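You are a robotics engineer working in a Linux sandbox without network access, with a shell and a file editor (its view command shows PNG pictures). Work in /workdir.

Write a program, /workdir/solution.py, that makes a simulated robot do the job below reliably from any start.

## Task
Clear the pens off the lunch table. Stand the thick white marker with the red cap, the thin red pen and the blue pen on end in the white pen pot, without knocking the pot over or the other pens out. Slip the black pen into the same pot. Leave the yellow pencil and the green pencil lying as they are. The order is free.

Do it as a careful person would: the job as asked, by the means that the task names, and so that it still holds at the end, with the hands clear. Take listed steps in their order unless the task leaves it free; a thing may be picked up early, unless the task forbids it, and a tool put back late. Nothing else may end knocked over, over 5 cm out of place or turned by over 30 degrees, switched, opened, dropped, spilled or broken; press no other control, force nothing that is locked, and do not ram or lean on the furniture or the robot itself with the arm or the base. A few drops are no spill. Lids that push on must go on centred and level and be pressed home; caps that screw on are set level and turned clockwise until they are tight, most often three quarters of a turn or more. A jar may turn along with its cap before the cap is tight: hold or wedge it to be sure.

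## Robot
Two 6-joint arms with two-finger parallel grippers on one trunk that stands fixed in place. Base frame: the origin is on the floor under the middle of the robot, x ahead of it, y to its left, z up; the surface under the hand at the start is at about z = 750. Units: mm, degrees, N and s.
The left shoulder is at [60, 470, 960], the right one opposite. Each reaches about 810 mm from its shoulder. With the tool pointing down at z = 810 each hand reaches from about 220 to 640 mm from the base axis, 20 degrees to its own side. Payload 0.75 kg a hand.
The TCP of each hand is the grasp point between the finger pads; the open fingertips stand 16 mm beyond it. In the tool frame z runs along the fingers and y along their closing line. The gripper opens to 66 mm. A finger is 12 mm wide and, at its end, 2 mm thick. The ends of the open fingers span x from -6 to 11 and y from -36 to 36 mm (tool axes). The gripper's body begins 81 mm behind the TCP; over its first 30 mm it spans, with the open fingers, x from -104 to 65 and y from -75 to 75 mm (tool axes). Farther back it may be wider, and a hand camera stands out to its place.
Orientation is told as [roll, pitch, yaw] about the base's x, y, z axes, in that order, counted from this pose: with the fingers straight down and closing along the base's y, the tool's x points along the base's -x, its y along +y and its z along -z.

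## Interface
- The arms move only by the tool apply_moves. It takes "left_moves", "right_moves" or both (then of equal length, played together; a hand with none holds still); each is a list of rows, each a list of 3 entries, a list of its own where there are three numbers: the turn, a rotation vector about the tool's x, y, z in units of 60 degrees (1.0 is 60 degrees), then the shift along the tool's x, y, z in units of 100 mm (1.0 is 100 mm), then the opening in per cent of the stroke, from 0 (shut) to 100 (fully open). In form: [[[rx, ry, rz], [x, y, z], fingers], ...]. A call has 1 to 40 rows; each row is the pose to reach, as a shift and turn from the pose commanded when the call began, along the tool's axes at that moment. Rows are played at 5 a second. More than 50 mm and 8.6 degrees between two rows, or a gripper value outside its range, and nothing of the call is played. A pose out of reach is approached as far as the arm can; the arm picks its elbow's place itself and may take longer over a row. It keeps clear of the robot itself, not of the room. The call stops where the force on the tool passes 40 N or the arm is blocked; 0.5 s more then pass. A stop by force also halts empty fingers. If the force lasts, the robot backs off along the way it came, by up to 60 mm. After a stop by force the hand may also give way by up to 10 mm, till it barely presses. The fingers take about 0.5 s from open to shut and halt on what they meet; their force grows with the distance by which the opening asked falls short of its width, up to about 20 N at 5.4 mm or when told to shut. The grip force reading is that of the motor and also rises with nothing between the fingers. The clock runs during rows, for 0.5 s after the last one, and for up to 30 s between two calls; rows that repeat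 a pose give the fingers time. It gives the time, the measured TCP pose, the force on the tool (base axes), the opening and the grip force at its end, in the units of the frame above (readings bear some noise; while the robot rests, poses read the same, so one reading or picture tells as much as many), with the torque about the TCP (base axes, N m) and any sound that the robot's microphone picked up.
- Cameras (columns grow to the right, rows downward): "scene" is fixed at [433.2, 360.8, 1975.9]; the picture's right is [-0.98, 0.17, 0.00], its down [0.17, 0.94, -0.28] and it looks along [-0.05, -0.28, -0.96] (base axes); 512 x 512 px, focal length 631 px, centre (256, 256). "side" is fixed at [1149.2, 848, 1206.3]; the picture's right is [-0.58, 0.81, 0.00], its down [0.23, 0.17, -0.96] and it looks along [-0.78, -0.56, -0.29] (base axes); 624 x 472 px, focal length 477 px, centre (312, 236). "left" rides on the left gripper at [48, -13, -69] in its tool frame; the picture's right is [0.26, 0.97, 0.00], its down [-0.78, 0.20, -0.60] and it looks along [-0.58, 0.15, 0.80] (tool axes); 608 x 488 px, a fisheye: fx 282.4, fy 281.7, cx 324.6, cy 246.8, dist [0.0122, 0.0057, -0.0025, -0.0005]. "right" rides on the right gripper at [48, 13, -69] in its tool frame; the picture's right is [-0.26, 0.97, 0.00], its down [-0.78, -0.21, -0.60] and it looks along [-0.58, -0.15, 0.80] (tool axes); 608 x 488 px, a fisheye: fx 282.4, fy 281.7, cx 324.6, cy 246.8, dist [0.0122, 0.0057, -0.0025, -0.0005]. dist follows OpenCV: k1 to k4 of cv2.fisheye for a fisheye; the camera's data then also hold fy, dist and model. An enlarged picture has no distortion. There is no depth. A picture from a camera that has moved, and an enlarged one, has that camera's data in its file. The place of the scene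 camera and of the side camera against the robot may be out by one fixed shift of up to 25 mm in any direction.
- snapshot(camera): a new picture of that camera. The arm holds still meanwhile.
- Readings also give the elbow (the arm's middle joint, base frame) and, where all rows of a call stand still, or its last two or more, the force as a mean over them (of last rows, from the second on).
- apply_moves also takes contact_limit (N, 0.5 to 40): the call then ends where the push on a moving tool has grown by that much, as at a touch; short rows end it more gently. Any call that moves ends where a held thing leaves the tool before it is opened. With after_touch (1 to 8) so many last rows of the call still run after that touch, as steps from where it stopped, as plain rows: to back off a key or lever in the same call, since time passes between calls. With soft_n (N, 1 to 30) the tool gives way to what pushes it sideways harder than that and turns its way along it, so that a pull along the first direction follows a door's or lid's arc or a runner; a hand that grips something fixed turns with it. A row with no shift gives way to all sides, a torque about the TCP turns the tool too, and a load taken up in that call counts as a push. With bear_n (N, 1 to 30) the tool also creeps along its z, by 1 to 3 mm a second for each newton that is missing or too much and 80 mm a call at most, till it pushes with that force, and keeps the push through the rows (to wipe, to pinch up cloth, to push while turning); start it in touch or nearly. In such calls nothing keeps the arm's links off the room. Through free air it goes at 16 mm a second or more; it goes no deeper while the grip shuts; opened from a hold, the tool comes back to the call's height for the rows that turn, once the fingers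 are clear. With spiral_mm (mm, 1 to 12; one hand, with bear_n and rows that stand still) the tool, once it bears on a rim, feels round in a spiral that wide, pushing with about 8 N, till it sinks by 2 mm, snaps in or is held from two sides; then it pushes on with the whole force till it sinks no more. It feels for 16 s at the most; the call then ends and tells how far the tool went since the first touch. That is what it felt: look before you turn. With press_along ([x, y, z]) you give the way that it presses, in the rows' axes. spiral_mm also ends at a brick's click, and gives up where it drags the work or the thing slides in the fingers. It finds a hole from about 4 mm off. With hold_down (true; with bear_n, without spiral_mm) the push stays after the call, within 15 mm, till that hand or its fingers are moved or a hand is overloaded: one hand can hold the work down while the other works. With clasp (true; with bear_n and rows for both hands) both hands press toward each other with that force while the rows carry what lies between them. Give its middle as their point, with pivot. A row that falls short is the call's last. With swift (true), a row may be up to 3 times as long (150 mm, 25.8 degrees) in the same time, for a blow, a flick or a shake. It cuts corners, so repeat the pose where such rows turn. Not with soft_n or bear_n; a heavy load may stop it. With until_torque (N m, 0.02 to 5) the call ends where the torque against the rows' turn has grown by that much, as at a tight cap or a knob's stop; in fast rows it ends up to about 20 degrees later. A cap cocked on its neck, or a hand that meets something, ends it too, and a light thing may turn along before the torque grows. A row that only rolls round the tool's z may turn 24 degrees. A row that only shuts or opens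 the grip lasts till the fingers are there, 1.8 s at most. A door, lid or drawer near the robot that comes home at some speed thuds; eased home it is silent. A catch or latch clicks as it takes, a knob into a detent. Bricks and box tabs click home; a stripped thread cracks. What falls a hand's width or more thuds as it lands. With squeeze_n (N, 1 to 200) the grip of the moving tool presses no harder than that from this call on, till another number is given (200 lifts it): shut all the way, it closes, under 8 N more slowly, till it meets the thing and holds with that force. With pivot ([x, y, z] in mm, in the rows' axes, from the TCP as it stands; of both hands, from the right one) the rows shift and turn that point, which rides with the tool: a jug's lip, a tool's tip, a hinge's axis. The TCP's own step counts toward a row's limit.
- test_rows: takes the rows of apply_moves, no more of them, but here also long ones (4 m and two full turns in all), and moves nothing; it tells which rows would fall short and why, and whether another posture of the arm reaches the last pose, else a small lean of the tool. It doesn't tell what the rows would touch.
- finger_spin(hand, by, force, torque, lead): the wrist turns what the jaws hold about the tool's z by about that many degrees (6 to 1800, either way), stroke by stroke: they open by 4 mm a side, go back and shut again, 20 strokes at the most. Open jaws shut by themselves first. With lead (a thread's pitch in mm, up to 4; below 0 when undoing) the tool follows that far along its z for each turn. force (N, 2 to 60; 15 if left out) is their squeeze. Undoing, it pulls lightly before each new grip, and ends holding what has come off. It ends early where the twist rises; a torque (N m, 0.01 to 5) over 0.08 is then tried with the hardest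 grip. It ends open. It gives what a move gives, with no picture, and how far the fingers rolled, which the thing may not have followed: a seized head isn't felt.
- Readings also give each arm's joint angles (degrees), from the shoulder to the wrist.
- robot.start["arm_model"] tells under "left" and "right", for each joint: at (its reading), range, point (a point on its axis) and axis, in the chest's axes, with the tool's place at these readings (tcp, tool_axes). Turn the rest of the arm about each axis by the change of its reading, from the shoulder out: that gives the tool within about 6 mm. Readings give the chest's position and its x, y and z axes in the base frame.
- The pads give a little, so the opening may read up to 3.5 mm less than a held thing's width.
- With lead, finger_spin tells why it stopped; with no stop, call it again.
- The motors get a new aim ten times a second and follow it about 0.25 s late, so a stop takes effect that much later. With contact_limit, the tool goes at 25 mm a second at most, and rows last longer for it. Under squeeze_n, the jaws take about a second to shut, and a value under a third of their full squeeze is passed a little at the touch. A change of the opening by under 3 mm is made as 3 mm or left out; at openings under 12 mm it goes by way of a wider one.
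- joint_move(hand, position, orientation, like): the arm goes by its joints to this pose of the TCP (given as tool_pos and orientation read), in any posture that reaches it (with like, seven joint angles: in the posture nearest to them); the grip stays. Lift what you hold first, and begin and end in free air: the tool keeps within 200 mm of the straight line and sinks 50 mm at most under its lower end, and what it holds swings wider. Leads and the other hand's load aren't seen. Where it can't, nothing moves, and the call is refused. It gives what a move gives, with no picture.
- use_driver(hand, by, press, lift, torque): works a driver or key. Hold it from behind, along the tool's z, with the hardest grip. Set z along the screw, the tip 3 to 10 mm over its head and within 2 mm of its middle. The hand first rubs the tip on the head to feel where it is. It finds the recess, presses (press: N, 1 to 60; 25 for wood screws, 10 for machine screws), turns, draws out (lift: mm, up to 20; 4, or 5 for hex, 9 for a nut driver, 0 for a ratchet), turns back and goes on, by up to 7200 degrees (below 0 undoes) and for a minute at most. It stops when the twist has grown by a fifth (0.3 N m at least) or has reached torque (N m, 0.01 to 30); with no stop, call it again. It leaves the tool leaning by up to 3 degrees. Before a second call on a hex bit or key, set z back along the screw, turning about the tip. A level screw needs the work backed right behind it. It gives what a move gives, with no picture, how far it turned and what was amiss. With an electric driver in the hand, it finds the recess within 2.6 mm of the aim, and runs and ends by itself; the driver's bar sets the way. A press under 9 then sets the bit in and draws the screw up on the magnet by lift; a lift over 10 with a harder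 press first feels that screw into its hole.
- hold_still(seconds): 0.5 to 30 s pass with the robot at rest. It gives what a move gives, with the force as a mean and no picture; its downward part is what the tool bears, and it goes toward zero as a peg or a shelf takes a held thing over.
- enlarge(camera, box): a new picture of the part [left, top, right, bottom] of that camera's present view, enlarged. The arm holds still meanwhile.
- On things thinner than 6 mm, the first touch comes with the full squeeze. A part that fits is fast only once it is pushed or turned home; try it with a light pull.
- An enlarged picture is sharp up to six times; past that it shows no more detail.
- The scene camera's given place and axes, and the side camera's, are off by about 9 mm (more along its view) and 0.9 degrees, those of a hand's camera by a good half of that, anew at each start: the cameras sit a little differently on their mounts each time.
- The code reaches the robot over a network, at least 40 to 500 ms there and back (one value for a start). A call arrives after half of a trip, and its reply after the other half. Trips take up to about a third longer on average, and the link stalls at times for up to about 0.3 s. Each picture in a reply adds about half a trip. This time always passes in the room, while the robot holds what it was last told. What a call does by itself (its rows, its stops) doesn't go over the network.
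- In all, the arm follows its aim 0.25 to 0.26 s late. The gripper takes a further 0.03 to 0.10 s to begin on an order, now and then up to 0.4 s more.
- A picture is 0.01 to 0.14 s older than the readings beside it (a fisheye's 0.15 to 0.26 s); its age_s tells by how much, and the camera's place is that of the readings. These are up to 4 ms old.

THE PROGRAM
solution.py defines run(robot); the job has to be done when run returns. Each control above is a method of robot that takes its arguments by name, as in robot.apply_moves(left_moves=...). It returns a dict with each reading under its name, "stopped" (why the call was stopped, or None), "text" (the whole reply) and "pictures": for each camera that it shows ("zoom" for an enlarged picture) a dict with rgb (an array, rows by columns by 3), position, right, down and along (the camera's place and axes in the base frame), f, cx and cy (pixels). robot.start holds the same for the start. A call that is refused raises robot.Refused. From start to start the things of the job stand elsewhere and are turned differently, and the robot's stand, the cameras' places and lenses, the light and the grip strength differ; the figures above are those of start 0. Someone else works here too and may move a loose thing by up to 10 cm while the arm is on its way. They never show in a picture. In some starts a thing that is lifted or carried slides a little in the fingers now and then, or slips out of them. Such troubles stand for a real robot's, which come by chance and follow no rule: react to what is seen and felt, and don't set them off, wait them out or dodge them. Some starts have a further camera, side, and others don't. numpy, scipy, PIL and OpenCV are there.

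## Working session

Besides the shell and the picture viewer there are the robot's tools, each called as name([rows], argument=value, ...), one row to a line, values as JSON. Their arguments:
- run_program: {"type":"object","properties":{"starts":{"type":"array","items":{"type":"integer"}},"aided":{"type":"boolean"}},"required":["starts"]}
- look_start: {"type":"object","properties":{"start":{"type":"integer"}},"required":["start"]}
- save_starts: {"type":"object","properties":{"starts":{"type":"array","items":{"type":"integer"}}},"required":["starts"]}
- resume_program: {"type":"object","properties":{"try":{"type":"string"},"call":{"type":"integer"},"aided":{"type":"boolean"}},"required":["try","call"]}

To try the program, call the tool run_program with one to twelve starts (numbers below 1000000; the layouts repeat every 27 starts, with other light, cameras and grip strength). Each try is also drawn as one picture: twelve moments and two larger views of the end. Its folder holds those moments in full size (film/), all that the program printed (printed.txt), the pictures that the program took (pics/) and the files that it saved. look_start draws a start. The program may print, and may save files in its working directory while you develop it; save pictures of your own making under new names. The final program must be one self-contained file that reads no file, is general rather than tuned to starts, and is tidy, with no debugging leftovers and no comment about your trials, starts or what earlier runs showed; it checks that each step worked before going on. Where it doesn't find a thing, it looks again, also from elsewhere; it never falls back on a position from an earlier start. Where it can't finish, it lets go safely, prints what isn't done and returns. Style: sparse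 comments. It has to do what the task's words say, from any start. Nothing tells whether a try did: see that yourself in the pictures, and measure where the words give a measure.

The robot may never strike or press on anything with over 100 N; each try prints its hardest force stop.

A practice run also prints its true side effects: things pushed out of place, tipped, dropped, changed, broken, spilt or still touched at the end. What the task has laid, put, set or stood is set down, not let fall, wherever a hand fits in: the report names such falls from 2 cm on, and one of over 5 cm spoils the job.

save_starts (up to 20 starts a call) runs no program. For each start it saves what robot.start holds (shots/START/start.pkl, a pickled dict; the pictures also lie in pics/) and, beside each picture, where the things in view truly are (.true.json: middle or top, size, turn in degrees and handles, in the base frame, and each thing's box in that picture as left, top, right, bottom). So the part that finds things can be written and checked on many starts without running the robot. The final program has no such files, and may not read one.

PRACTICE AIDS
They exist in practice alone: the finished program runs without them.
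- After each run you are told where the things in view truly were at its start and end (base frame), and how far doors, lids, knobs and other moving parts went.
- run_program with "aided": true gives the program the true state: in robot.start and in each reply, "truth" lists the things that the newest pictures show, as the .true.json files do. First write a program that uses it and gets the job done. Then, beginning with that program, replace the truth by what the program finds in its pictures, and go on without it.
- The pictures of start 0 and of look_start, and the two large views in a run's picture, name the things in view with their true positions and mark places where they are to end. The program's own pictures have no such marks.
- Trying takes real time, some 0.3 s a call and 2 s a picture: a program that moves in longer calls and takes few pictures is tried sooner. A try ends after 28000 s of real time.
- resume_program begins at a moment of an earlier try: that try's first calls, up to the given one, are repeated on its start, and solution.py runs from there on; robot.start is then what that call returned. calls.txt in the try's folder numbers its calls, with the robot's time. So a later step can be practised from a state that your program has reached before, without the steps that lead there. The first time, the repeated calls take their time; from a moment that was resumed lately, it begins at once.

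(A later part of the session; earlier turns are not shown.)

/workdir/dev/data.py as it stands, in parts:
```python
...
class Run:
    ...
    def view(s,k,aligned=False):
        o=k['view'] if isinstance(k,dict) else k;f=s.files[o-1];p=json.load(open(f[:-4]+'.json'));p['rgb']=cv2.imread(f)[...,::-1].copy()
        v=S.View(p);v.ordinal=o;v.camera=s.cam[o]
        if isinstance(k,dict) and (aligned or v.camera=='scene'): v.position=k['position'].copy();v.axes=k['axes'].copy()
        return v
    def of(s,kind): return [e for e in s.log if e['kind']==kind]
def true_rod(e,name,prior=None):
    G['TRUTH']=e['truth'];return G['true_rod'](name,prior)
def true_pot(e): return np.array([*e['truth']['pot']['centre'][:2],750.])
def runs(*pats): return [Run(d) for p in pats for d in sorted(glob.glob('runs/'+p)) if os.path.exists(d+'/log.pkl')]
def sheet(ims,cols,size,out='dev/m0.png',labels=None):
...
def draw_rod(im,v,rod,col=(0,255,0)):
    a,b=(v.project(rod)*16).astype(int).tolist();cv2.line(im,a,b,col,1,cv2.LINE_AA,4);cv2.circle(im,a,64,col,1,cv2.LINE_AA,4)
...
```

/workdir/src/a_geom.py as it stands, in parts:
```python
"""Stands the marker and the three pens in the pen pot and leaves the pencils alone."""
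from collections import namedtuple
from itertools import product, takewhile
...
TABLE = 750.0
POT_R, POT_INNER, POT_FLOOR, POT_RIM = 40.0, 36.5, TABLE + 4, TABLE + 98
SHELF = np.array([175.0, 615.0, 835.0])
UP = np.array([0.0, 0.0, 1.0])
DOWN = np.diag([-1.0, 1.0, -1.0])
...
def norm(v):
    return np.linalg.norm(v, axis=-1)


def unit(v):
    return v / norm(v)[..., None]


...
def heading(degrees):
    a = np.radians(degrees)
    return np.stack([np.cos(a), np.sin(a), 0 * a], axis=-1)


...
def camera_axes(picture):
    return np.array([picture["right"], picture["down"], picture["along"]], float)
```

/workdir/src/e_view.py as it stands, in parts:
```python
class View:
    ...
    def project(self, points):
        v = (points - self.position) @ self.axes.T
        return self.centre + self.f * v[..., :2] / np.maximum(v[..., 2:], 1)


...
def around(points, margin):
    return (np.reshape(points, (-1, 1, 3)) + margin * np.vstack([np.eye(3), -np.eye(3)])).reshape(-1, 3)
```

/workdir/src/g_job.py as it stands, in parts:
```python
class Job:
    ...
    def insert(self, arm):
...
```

View /workdir/dev/m0.png

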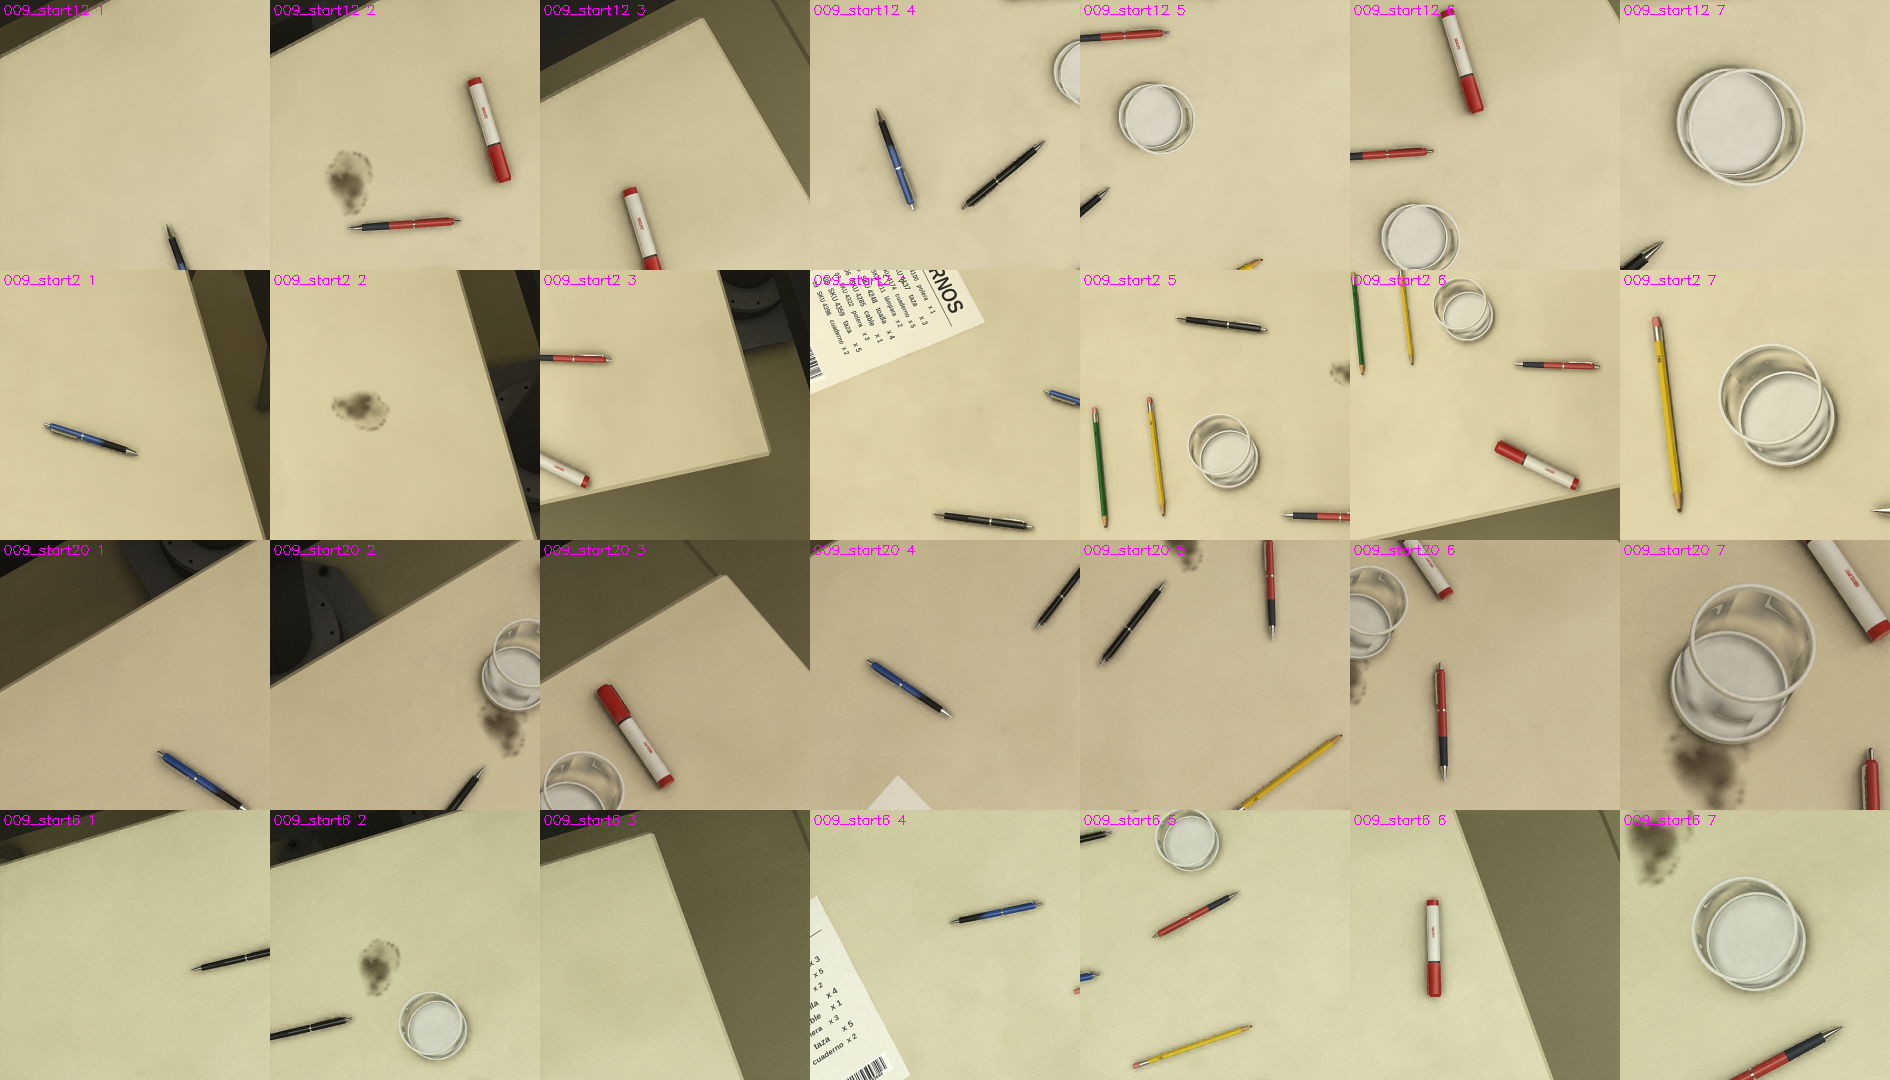

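```bash
cd /workdir; cat > src/f_see.py <<'E'
def ramp(x, low, high):
    return np.clip((x - low) / (high - low), 0, 1)


def sample(image, pixels):
    """Bilinear values of a picture at an array of pixel places; zero outside."""
    flat = pixels.reshape(-1, 2).astype(np.float32)
    padded = np.vstack([flat, np.zeros((-len(flat) % 1024, 2), np.float32)]).reshape(-1, 1024, 2)
    values = cv2.remap(image, padded, None, cv2.INTER_LINEAR)
    return values.reshape(-1, *image.shape[2:])[:len(flat)].reshape(*pixels.shape[:-1], *image.shape[2:])


E
python - <<'E'
import sys;sys.path.insert(0,'dev');from data import *
# straightened strips of lying pens, roughly re-centred on the dark/red pixels
rows=[]
for r in runs('008*','009*'):
    e=r.of('read_table')[0];row=[]
    for name in('black','red','marker'):
        rod=true_rod(e,name);best=None
        for k in range(1,7):
            v=r.view(k);u=v.project(S.around(rod,25));m=min(u.min(),512-u.max())
            if best is None or m>best[0]: best=(m,v)
        v=best[1];a=S.unit(rod[1]-rod[0]);n=np.cross(S.UP,a)
        s,t=np.meshgrid(np.arange(-45,187,.25),np.arange(-55,55,.25));im=S.sample(v.rgb,v.project(rod[0]+s[...,None]*a+t[...,None]*n))
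        d=(im[...,1]<.5*np.median(im[...,1]))&(im.max(2)>5)
        n_,lab,st,ce=cv2.connectedComponentsWithStats(cv2.dilate(d.astype(np.uint8),np.ones((3,330 if name=='marker' else 21),np.uint8)));k=1+np.argmin(np.abs(ce[1:]-[464,220]).sum(1)+1e3*(st[1:,4]<4000));ys,xs=np.nonzero((lab==k)&d)
        cy=int(np.median(ys));cx=int((xs.min()+xs.max())/2);im=np.pad(im,((100,100),(200,200),(0,0)))
        row.append(im[cy+40:cy+160,cx+200-315:cx+200+315])
    rows.append(np.hstack(row))
cv2.imwrite('dev/m0.png',np.vstack(rows)[...,::-1])
ims=[]
for r in runs('008*','009*'):
    E=[e for e in r.of('find_lying') if e['arguments'][1]=='black'][:3]
    ims+=[r.view(e['arguments'][0]).rgb for e in E]
sheet([ims[i] for i in(0,3,6,9,12,2,5,8,11,14)],5,378,'dev/m1.png')
cv2.imwrite('dev/m0.png',np.vstack([cv2.imread('dev/m0.png'),cv2.imread('dev/m1.png')]))
E
```

```text
(no output)
```

View /workdir/dev/m0.png

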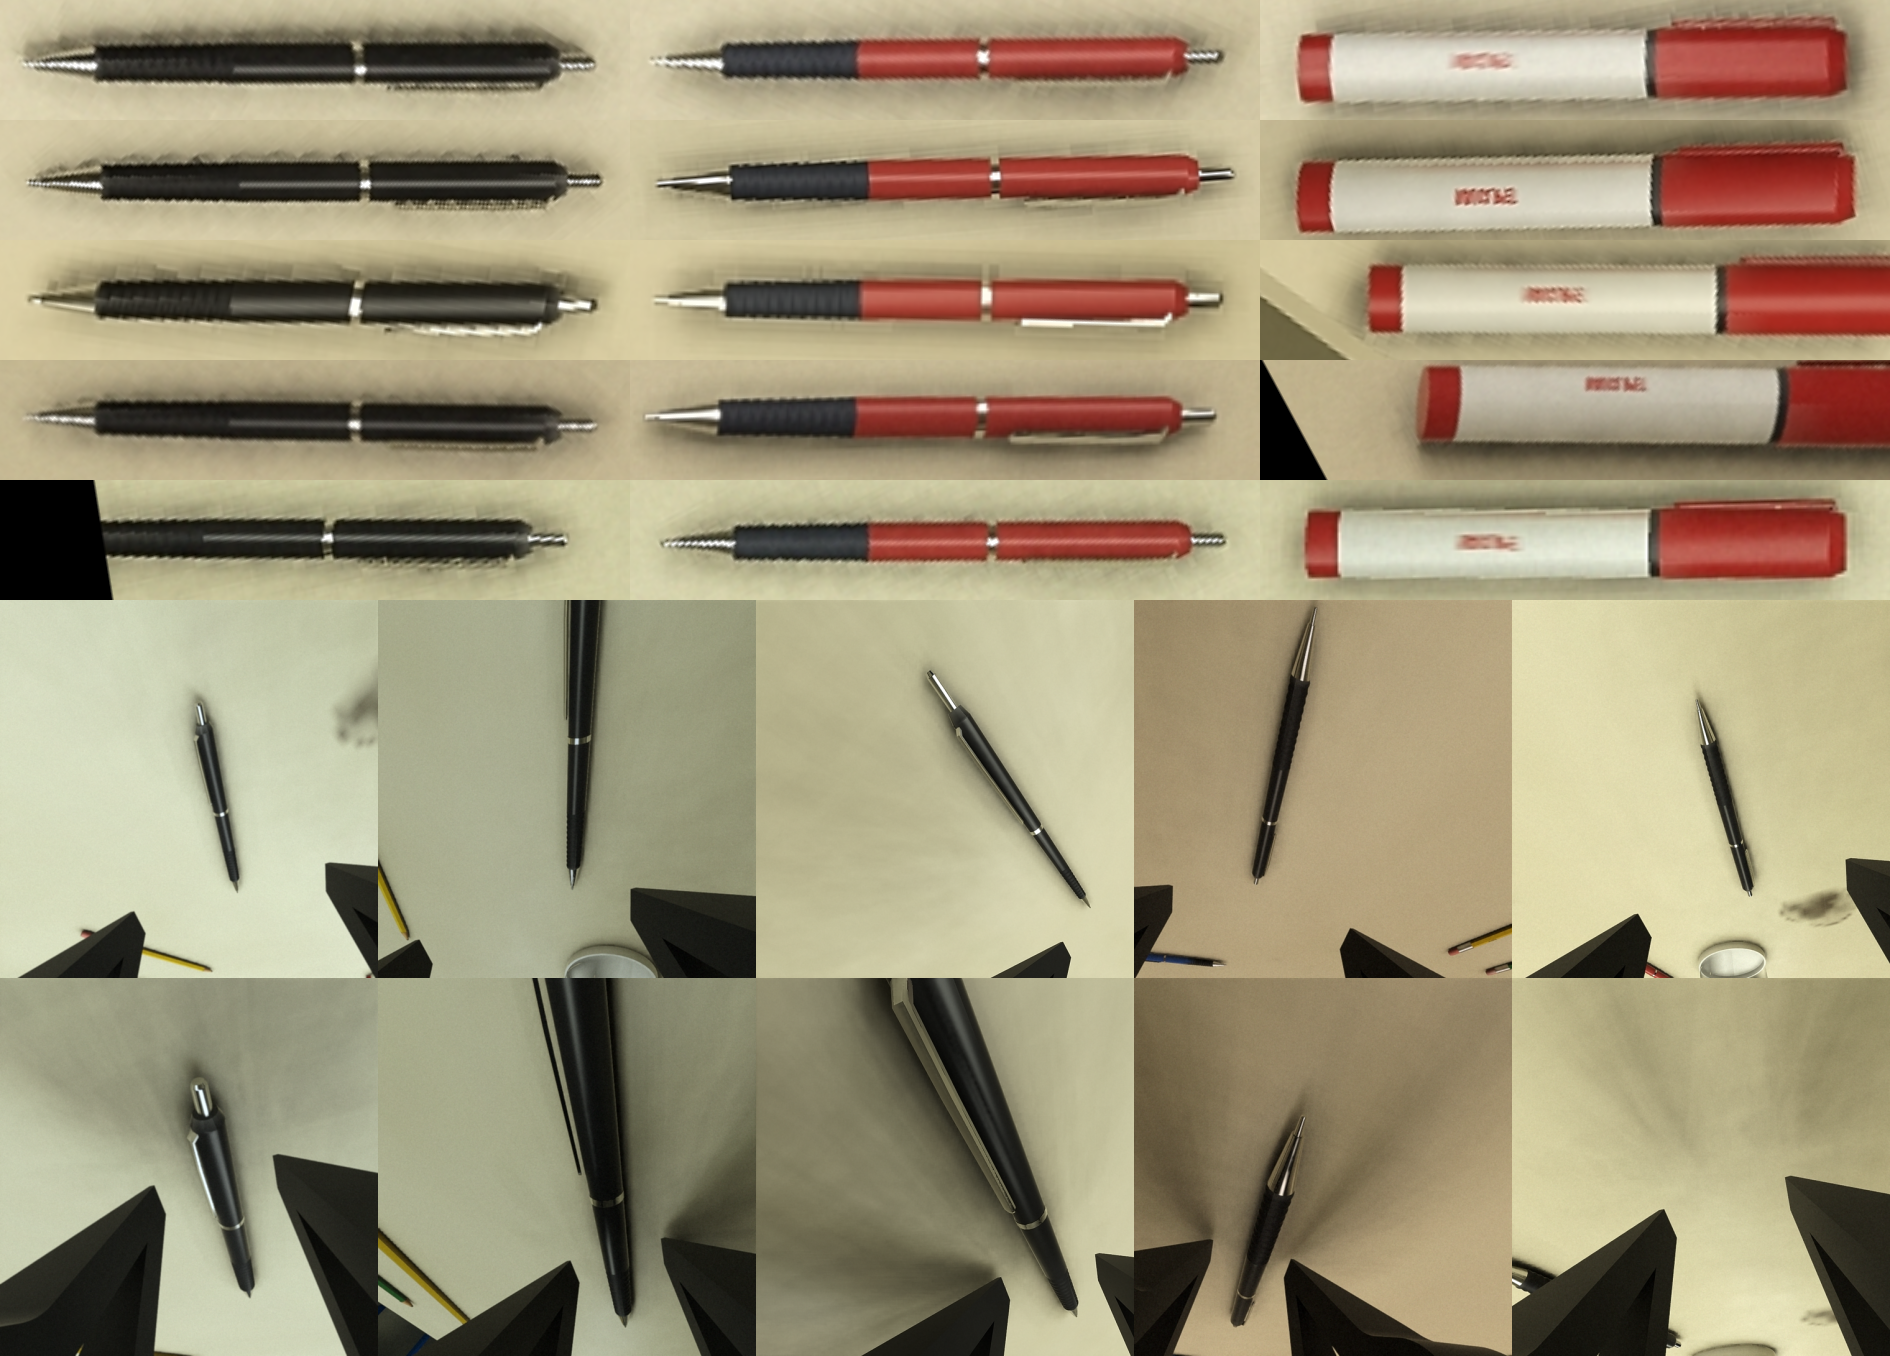

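```bash
cd /workdir; cat > src/b_pens.py <<'E'
Pen = namedtuple("Pen", "length radius hold bands")
PENS = {
    "marker": Pen(135.0, 9.0, 18.0, [(0, 8, "red"), (8, 86, "white"), (88, 135, "red")]),
    "red": Pen(142.0, 5.0, 28.0, [(18, 52, "dark"), (52, 82, "red"), (86, 133, "red")]),
    "blue": Pen(142.0, 5.0, 28.0, [(18, 52, "dark"), (52, 82, "blue"), (86, 133, "blue")]),
    "black": Pen(142.0, 5.0, 28.0, [(18, 82, "dark"), (86, 133, "dark")]),
    "yellow": Pen(172.0, 4.0, None, [(18, 152, "yellow")]),
    "green": Pen(172.0, 4.0, None, [(18, 152, "green")]),
}
TARGETS = ("marker", "red", "blue", "black")
CLIP_FROM, RELEASE = 80.0, 12.0


E
cat > src/e_view.py <<'E'
def ramp(x, low, high):
    return np.clip((x - low) / (high - low), 0, 1)


def sample(image, pixels):
    """Values of a picture at an array of pixel places; zero outside."""
    flat = pixels.reshape(-1, 2).astype(np.float32)
    padded = np.vstack([flat, np.zeros((-len(flat) % 1024, 2), np.float32)]).reshape(-1, 1024, 2)
    return cv2.remap(image, padded, None, cv2.INTER_LINEAR).ravel()[:len(flat)].reshape(pixels.shape[:-1])


def colour_maps(rgb):
    """How well each pixel fits each colour, judged against the cream of the table top."""
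    rgb = cv2.GaussianBlur(rgb.astype(np.float32), (0, 0), 0.8) + 1
    pixels = rgb[::4, ::4].reshape(-1, 3)
    pixels = pixels[pixels[:, 1] > 0.7 * np.percentile(pixels[:, 1], 93)]
    blueness = pixels[:, 2] / pixels[:, 0]
    table = np.median(pixels[blueness <= np.percentile(blueness, 75)], axis=0)
    r, g, b = np.moveaxis(rgb / table * np.float32(CREAM), 2, 0)
    top = np.maximum(np.maximum(r, g), b)
    maps = {"red": ramp((r - np.maximum(g, b)) / (r + 0.1), 0.17, 0.37),
            "blue": ramp((b - r) / (b + 0.1), 0.15, 0.35),
            "green": ramp((g - np.maximum(r, b)) / (g + 0.1), 0.12, 0.3),
            "yellow": ramp((np.minimum(r, g) - b) / (g + 0.1), 0.36, 0.55)}
    plain = 1 - np.max(list(maps.values()), axis=0)
    maps["dark"] = plain * ramp(top, 0.48, 0.28)
    maps["white"] = plain * ramp(top, 0.35, 0.55) * ramp(b / r, 0.79, 0.93)
    maps["table"] = plain * ramp(top, 0.6, 0.75) * ramp(b / r, 0.92, 0.85)
    maps["seen"] = np.ones_like(top)
    return maps


class View:
    """Colour maps of an undistorted picture, with the place of its camera."""

    def __init__(self, maps, position, axes, f, centre):
        self.maps, self.position, self.axes, self.f, self.centre = maps, position, axes, f, centre

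    def project(self, points):
        v = (points - self.position) @ self.axes.T
        return self.centre + self.f * v[..., :2] / np.maximum(v[..., 2:], 1)

    def at(self, colour, points):
        return sample(self.maps[colour], self.project(points))


def view_of(picture):
    return View(colour_maps(picture["rgb"]), np.array(picture["position"], float), camera_axes(picture),
                picture["f"], np.array([picture["cx"], picture["cy"]]) - 0.5)


def look(robot, camera, position, axes, points):
    """An enlarged view that takes in the given points as far as the camera sees them."""
    model = robot.start["pictures"][camera]
    v = (points - position) @ axes.T
    off_axis = np.maximum(norm(v[:, :2]), 1e-6)
    angle = np.arctan2(off_axis, v[:, 2])
    spread = np.minimum(angle, 0.85) if "dist" in model else np.tan(np.minimum(angle, 1.2))
    pixels = [model["cx"], model["cy"]] + model["f"] * v[:, :2] * (spread / off_axis)[:, None]
    size = np.array(model["rgb"].shape[1::-1])
    side = int(np.clip(np.ptp(pixels, axis=0).max(), 70, min(*size, 380)))
    corner = np.clip((pixels.min(axis=0) + pixels.max(axis=0) - side) / 2, 0, size - side).astype(int)
    reply = robot.enlarge(camera=camera, box=[*corner.tolist(), *(corner + side).tolist()])
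    return view_of(reply["pictures"]["zoom"])


def around(points, margin):
    return (np.reshape(points, (-1, 1, 3)) + margin * np.vstack([np.eye(3), -np.eye(3)])).reshape(-1, 3)


E
sed -i 's/^UP = np.array/CREAM = (1.0, 0.95, 0.76)\nUP = np.array/' src/a_geom.py
echo "" > src/f_see.py
sed -i 's/v=S.View(p);v.ordinal/v=S.view_of(p);v.rgb=p["rgb"];v.ordinal/' dev/data.py
python - <<'E'
import sys;sys.path.insert(0,'dev');from data import *
ims=[]
def paint(v):
    m=v.maps;o=np.zeros(m['red'].shape+(3,),np.float32)+.35
    for k,c in dict(table=(.55,.45,.3),white=(1,1,1),dark=(0,0,0),red=(1,0,0),blue=(0,.3,1),green=(0,1,0),yellow=(1,1,0)).items(): o+=m[k][...,None]*(np.array(c)-o)
    return o
R=runs('008*','009*')
for r in R[1:]:
    A=r.of('align_with_pot');H=[e['arguments'][0] for e in A if r.cam[e['arguments'][0]['view']]!='scene']
    for k in (5,A[-3]['arguments'][0],H[-6],r.of('find_lying')[-1]['arguments'][0]):
        v=r.view(k);ims+=[v.rgb,paint(v)]
sheet(ims,8,240)
E
```

```text
(no output)
```

View /workdir/dev/m0.png

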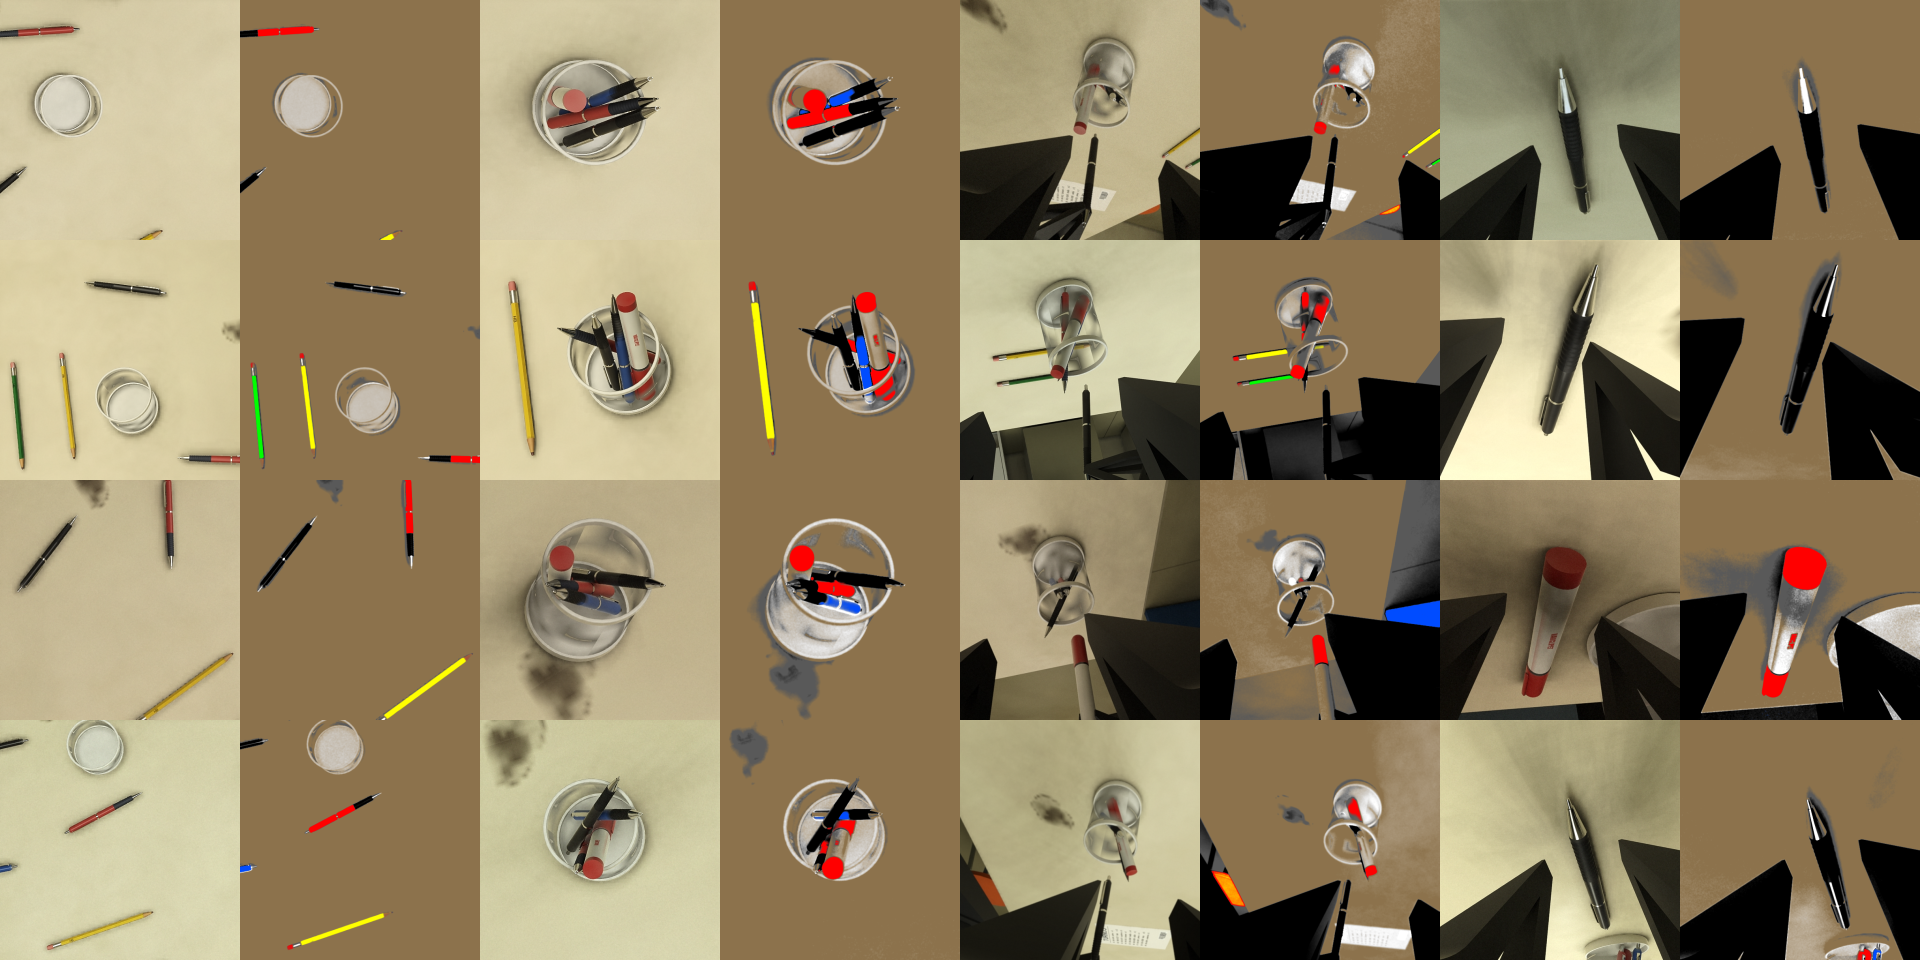

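```bash
cd /workdir; cat > src/f_see.py <<'E'
def pen_template(pen):
    """For each colour, rows of (place along the pen, offset across it, weight): for it on the pen, against it around."""
    rows = defaultdict(list)
    for start, end, colour in pen.bands:
        places = np.linspace(start + 1.5, end - 1.5, int((end - start) / 9) + 2)
        weight = (end - start + 12) / len(places) * (0.3 if colour == "white" else 1)
        for s in places:
            rows[colour] += [(s, t * pen.radius, weight / 3) for t in (-0.65, 0, 0.65)]
            rows[colour] += [(s, t * (pen.radius + 2.5), -0.4 * weight) for t in (-1, 1)]
        for s in (start - 2, end + 2, start - 9, end + 9):
            if not any(a <= s <= b and c == colour for a, b, c in pen.bands):
                rows[colour] += [(s, t * pen.radius, -weight / 5) for t in (-0.6, 0.6)]
    rows = {colour: np.array(r) for colour, r in rows.items()}
    total = sum(np.maximum(r[:, 2], 0).sum() for r in rows.values())
    return {colour: r / [1, 1, total] for colour, r in rows.items()}


TEMPLATES = {name: pen_template(pen) for name, pen in PENS.items()}


def pen_score(view, name, rods):
    """From 0 to 1, how well each rod fits the look of a pen, as far as it lies in the view."""
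    axis = unit(rods[:, 1] - rods[:, 0])[:, None]
    across = unit(np.cross(axis, rods.mean(axis=1, keepdims=True) - view.position))
    score = seen = 0
    for colour, rows in TEMPLATES[name].items():
        pixels = view.project(rods[:, :1] + rows[:, :1] * axis + rows[:, 1:2] * across)
        score = score + sample(view.maps[colour], pixels) @ rows[:, 2]
        seen = seen + sample(view.maps["seen"], pixels) @ np.maximum(rows[:, 2], 0)
    return score / np.maximum(seen, 0.5)


def pot_score(view, rods):
    """How well each rod, from the middle of the base to that of the rim, fits the pot's white floor and rim."""
    axis = unit(rods[:, 1] - rods[:, 0])[:, None]
    sight = unit(rods.mean(axis=1, keepdims=True) - view.position)
    across = unit(np.cross(axis, sight + [1e-3, 0, 0]))
    circle = heading(np.arange(0, 360, 10.0))
    radial = circle[:, :1] * across + circle[:, 1:2] * np.cross(axis, across)
    outward = unit(np.cross(np.cross(radial, axis), sight))
    outward *= np.sign(np.sum(outward * radial, axis=-1, keepdims=True))
    rim, base = rods[:, 1:] - 2 * axis + 38.5 * radial, rods[:, :1] + 3 * axis + 39 * radial

    def white(points):
        return view.at("white", points)

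    ridge = white(rim) - (white(rim + 4.5 * outward) + white(rim - 4.5 * outward)) / 2
    edge = (white(base - 1.5 * outward) + white(base - 10 * radial)) / 2 - white(base + 4 * outward)
    return ridge.mean(axis=1) + 0.6 * edge.mean(axis=1)


def with_length(rods, length):
    half = unit(rods[..., 1, :] - rods[..., 0, :]) * length / 2
    middle = rods.mean(axis=-2)
    return np.stack([middle - half, middle + half], axis=-2)


def best_rod(score, rods, freedom=(1, 1, 1), rounds=14):
    """The rod with the highest score, bred from the best of the given ones, and that score."""
    random, length = np.random.default_rng(0), norm(rods[0, 1] - rods[0, 0])
    scores = np.concatenate([score(rods[k:k + 4000]) for k in range(0, len(rods), 4000)])
    for noise in np.geomspace(3, 0.3, rounds):
        best = np.argsort(-scores)[:24]
        a, b, c = rods[best][random.integers(len(best), size=(3, 240))]
        moves = noise * (random.normal(size=(240, 2, 3)) + random.normal(size=(240, 1, 3))) * freedom
        young = with_length(a + 0.5 * (b - c) * (np.arange(240) % 2)[:, None, None] + moves, length)
        rods, scores = np.concatenate([rods[best], young]), np.concatenate([scores[best], score(young)])
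    return rods[scores.argmax()], scores.max()


def scatter(rod, shift, swing, count):
    """Copies of a rod, shifted and swung at random by about so many millimetres along each axis."""
    random = np.random.default_rng(0)
    size = random.uniform(0.2, 1, (count, 1, 1))
    moves = random.normal(size=(count, 1, 3)) * shift + random.normal(size=(count, 1, 3)) * swing * [[-1], [1]]
    return with_length(rod + size * moves, norm(rod[1] - rod[0]))


def doubt(distance, usual):
    """What it costs a fit to lie so far from where it was expected."""
    return 0.03 * np.log1p((distance / usual) ** 2)


def slant(rods, rod):
    return np.degrees(norm(unit(rods[:, 1] - rods[:, 0]) - unit(rod[1] - rod[0])))


def plan_view(views):
    """The views merged into one from straight above, at a pixel a millimetre."""
    y, x = np.mgrid[AREA[0][1]:AREA[1][1], AREA[0][0]:AREA[1][0]]
    points = np.stack([x, y, np.full(x.shape, TABLE + 5)], axis=-1)
    maps, total = defaultdict(float), 1e-6
    for view in views:
        pixels = view.project(points)
        weight = np.maximum(np.minimum(pixels, np.subtract(view.maps["seen"].shape[::-1], 1) - pixels).min(axis=-1), 0)
        for colour, image in view.maps.items():
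            maps[colour] += weight * sample(image, pixels)
        total += weight
    maps = {colour: (image / total).astype(np.float32) for colour, image in maps.items()}
    return View(maps, np.array([0, 0, TABLE + 5 + 1e6]), np.diag([1.0, 1.0, -1.0]), 1e6, -np.array(AREA[0]))


def spots(image, least, spacing):
    """Places on the table, from a plan view's map, where it passes a value."""
    rows, columns = np.nonzero(image[::spacing, ::spacing] > least)
    return np.c_[spacing * columns + AREA[0][0], spacing * rows + AREA[0][1], np.full(len(rows), TABLE)]


def thin_parts(image):
    return cv2.morphologyEx(image, cv2.MORPH_TOPHAT, cv2.getStructuringElement(cv2.MORPH_ELLIPSE, (27, 27)))


def search_pen(plan, name, pot):
    pen = PENS[name]
    start, end, colour = pen.bands[-1]
    places = spots(cv2.blur(thin_parts(plan.maps[colour]), (5, 5)), 0.6, 5) + pen.radius * UP
    if not len(places):
        return None
    ends = np.array([0, pen.length]) - (start + end) / 2
    ways = ends[:, None] * heading(np.arange(0, 360, 6.0))[:, None]
    rods = (places[::len(places) // 700 + 1, None, None] + ways).reshape(-1, 2, 3)

    def score(rods):
        on_table = plan.at("table", rods.mean(axis=1, keepdims=True) + 30 * heading(np.arange(0, 360, 45.0)))
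        return pen_score(plan, name, rods) - (on_table.mean(axis=1) < 0.2)

    rod, value = best_rod(score, rods, (1, 1, 0))
    turned = with_length(rod[::-1] + np.arange(-14, 15)[:, None, None] * unit(rod[1] - rod[0]), pen.length)
    rod, value = max((rod, value), best_rod(score, turned, (1, 1, 0)), key=lambda fit: fit[1])
    NOTE.append(value)
    return rod if value > 0.5 else None


def search_pot(plan, views):
    places = spots(cv2.blur(plan.maps["white"], (41, 41)), 0.12, 4)
    if not len(places):
        return None
    rods = places[:, None] + np.outer([0, POT_RIM - TABLE], UP)

    def score(rods):
        return np.max([pot_score(view, rods) for view in views], axis=0) - doubt(slant(rods, np.outer([0, 1], UP)), 1.5)

    rod, value = best_rod(score, rods, (1, 1, 0))
    NOTE.append(value)
    return np.array([*rod[0, :2], TABLE]) if value > 0.2 else None


def read_table(views):
    """The pot's base, the lying pens and pencils, and a function that tells the room on the bare table."""
    plan = plan_view(views)
    pot = search_pot(plan, views)
    lying = {name: search_pen(plan, name, pot) for name in PENS}
    bare = cv2.blur(plan.maps["table"], (3, 3)) > 0.5
    plan.maps["room"] = cv2.distanceTransform(np.pad(bare, 1).astype(np.uint8), cv2.DIST_L2, 5)[1:-1, 1:-1].copy()
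    return pot, {name: rod for name, rod in lying.items() if rod is not None}, lambda points: plan.at("room", points)


def align_with_pot(view, pot, reach=25):
    """Moves a view's camera so that it sees the pot upright in its place; returns where it saw it before."""
    expected = pot + np.outer([0, POT_RIM - TABLE], UP)
    sight = unit(pot - view.position)

    def score(rods):
        offset = rods[:, 0] - pot
        cost = doubt(offset @ sight, 15) + doubt(norm(offset), 40) + doubt(slant(rods, expected), 4)
        return pot_score(view, rods) - cost

    rod, value = best_rod(score, scatter(expected, np.array([1.5, 1.5, 0.3]) * reach, 2, 12000), rounds=20)
    NOTE.append(value)
    if value < 0.12:
        return None
    turn = Rotation.from_rotvec(np.cross(unit(rod[1] - rod[0]), UP)).as_matrix()
    view.position, view.axes = pot + turn @ (view.position - rod[0]), view.axes @ turn.T
    return rod[0]


def find_lying(view, name, rod, reach):
    """A lying pen near where it is expected, as the view's camera has it."""
    def score(rods):
        offset = (rods - rod).mean(axis=1)
        cost = doubt(offset[:, 2], 8) + doubt(rods[:, 1, 2] - rods[:, 0, 2], 10) + doubt(norm(offset), reach)
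        return pen_score(view, name, rods) - cost

    found, value = best_rod(score, scatter(rod, np.array([reach, reach, 6]) * 0.6, np.array([6, 6, 3]), 12000))
    NOTE.append(value)
    return found if value > 0.4 else None


def find_held(views, name, rod, tcp, usual=12):
    def score(rods):
        cost = doubt(rod_offset(rods, rod, tcp), usual) + doubt(slant(rods, rod), 5)
        return np.mean([pen_score(view, name, rods) for view in views], axis=0) - cost

    found, value = best_rod(score, scatter(rod, 2 * usual, 12, 16000), rounds=20)
    NOTE.append(value)
    return found if value > 0.15 else None


def rod_offset(rods, rod, point):
    """How far the part of a rod that is nearest to a point has moved in each of the other rods."""
    t = (point - rod[0]) @ (rod[1] - rod[0]) / norm(rod[1] - rod[0]) ** 2
    return norm((rods - rod)[:, 0] * (1 - t) + (rods - rod)[:, 1] * t)


def find_potted(views, name, pot):
    """A pen that stands in the pot, either way up."""
    pen, random = PENS[name], np.random.default_rng(0)
    free = POT_INNER - pen.radius + 3
    foot, entry = pot + free * random.uniform(0, 1, (2, 10000, 1)) ** 0.3 * heading(random.uniform(0, 360, (2, 10000)))
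    foot, entry = foot + (POT_FLOOR - TABLE) * UP, entry + (POT_RIM - TABLE) * UP
    rods = np.stack([foot + pen.length * unit(entry - foot), foot], axis=1)

    def score(rods):
        low, high = np.take_along_axis(rods, np.argsort(rods[:, :, 2:], axis=1), axis=1).transpose(1, 0, 2)
        entry = low + (high - low) * (POT_RIM - low[:, 2:]) / np.maximum(high[:, 2:] - low[:, 2:], 1)
        outside = np.maximum(norm((low - pot)[:, :2]) - free - 4, 0) + np.maximum(norm((entry - pot)[:, :2]) - free, 0)
        cost = 2 * doubt(low[:, 2] - POT_FLOOR + 1, 4) + outside / 20
        return np.mean([pen_score(view, name, rods) for view in views], axis=0) - cost

    found, value = best_rod(score, np.concatenate([rods, rods[:, ::-1]]))
    NOTE.append(value)
    return found if value > 0.15 else None


NOTE = []
E
sed -i 's/^from collections import namedtuple/from collections import defaultdict, namedtuple/; s/^CREAM = /AREA = (160, -520), (900, 600)\nCREAM = /' src/a_geom.py
cat > dev/t_table.py <<'E'
import sys;sys.path.insert(0,'dev');from data import *
step=int(sys.argv[1])
for r in runs(*sys.argv[2:]):
    for e in r.of('read_table')[::step]:
        V=[r.view(k) for k in e['arguments'][0]];S.NOTE.clear();t=time.time();pot,ly,room=S.read_table(V);t=time.time()-t
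        o=f"{r.name} {e['n']:3d} {t:.1f}s sc{np.round(S.NOTE,2).tolist()} "
        d=(pot-true_pot(e))[:2] if pot is not None else np.zeros(2);o+=f'pot{d}' if pot is not None else 'NOPOT'
        for n in S.TARGETS:
            lying=e['truth'][n]['foot_top_z'][1]<790
            if n in ly:
                x=(ly[n]-true_rod(e,n))[:,:2]-d;m=np.abs(x).max();o+=f" {n}:{m:.0f}"+('!!' if m>12 else '')+('' if lying else 'FALSE')
            elif lying: o+=f' {n}:MISSED'
        print(o,[n[0] for n in ly if n not in S.TARGETS])
E
python dev/t_table.py 2 '008*' '009*'
```

```text
008_start0  11 1.9s sc[0.66, 0.82, 0.93, 0.77, 0.97, 0.95, 0.91] pot[-17.7  -1. ] marker:6 red:4 blue:6 black:1 ['y', 'g']
008_start0 117 1.9s sc[0.56, 0.82, 0.74, 0.77, 0.97, 0.95, 0.91] pot[-17.6  -1. ] marker:6 red:48!!FALSE blue:6 black:1 ['y', 'g']
008_start0 282 1.8s sc[0.5, 0.82, 0.63, 0.14, 0.53, 0.95, 0.91] pot[-16.9  -0.7] marker:6 red:51!!FALSE black:509!!FALSE ['y', 'g']
009_start12  11 1.7s sc[0.62, 0.76, 0.95, 0.84, 0.95, 0.23] pot[-10.   -3.3] marker:10 red:3 blue:6 black:4 []
009_start12  71 1.5s sc[0.63, 0.76, 0.96, 0.84, 0.93, 0.23] pot[-9.9 -3.4] marker:10 red:3 blue:6 black:5 []
009_start12 157 1.7s sc[0.58, 0.77, 0.96, 0.37, 0.93, 0.23] pot[-9.5 -3.2] marker:10 red:3 black:5 []
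009_start12 250 1.5s sc[0.51, 0.77, 0.67, 0.46, 0.78, 0.23] pot[-9.6 -3.3] marker:10 red:34!!FALSE black:5 []
009_start12 362 1.4s sc[0.36, 0.33, 0.55, 0.35, 0.55, 0.23] pot[-9.2 -4. ] red:35!!FALSE black:413!!FALSE []
009_start2  11 1.7s sc[0.57, 0.84, 0.95, 0.81, 0.85, 0.95, 0.92] pot[-11.   -2.3] marker:5 red:4 blue:4 black:3 ['y', 'g']
009_start2 124 1.6s sc[0.42, 0.37, 0.51, 0.81, 0.86, 0.95, 0.92] pot[-12.   -0.6] red:36!!FALSE blue:7 black:1 ['y', 'g']
009_start2 217 2.1s sc[0.39, 0.33, 0.4, 0.56, 0.86, 0.95, 0.92] pot[-12.2   0.3] blue:60!!FALSE black:1 ['y', 'g']
009_start2 277 2.1s sc[0.39, 0.33, 0.4, 0.56, 0.85, 0.95, 0.92] pot[-12.3   0.3] blue:60!!FALSE black:4 ['y', 'g']
009_start2 343 2.0s sc[0.39, 0.33, 0.4, 0.56, 0.87, 0.94, 0.92] pot[-12.4   0.5] blue:60!!FALSE black:2 ['y', 'g']
009_start20  11 1.8s sc[0.67, 0.8, 0.98, 0.91, 0.94, 0.94] pot[-17.3   3. ] marker:2 red:3 blue:5 black:2 ['y']
009_start20  76 1.7s sc[0.67, 0.69, 0.92, 0.91, 0.94, 0.94] pot[-17.4   3.1] marker:1 red:2 blue:5 black:2 ['y']
009_start20 170 1.5s sc[0.61, 0.69, 0.26, 0.91, 0.85, 0.94] pot[-17.4   3.4] marker:1 blue:5 black:2 ['y']
009_start20 262 1.5s sc[0.59, 0.69, 0.26, 0.28, 0.85, 0.94] pot[-17.3   3.2] marker:2 black:2 ['y']
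009_start20 378 1.6s sc[0.5, 0.32, 0.36, 0.19, 0.47, 0.94] pot[-17.6   3.4] ['y']
009_start6  10 1.7s sc[0.8, 0.85, 0.92, 0.87, 0.86, 0.94] pot[-12.2  -5.7] marker:1 red:2 blue:0 black:1 ['y']
009_start6  65 2.0s sc[0.79, 0.85, 0.92, 0.88, 0.87, 0.95] pot[-12.3  -5.7] marker:1 red:2 blue:0 black:3 ['y']
009_start6 176 1.9s sc[0.7, 0.36, 0.92, 0.19, 0.87, 0.94] pot[-12.2  -5.4] red:2 black:3 ['y']
009_start6 294 1.7s sc[0.59, 0.27, 0.23, 0.25, 0.63, 0.94] pot[-11.6  -6. ] black:312!!FALSE ['y']
```

```bash
cd /workdir; python - <<'E'
import sys;sys.path.insert(0,'dev');from data import *
ims=[]
for d,n in(('008_start0',282),('009_start12',362),('009_start6',294)):
    r=runs(d)[0];e=[e for e in r.of('read_table') if e['n']==n][0];V=[r.view(k) for k in e['arguments'][0]];pot,ly,room=S.read_table(V);p=S.plan_view(V)
    im=(np.dstack([p.maps['table']*.6+p.maps['red'],p.maps['table']*.6+p.maps['dark']*.0+p.maps['white'],p.maps['table']*.6+p.maps['dark']]).clip(0,1)*255).astype(np.uint8)
    for k,rod in ly.items(): draw_rod(im,p,rod)
    print(ly['black']);ims.append(im)
sheet(ims,3,620)
E
```

```text
[[ 223.6 -484.5  755. ]
 [ 223.6 -342.5  755. ]]
[[178.3 -34.7 755. ]
 [182.2 107.3 755. ]]
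[[190.4 234.8 755. ]
 [185.1  92.9 755. ]]
```

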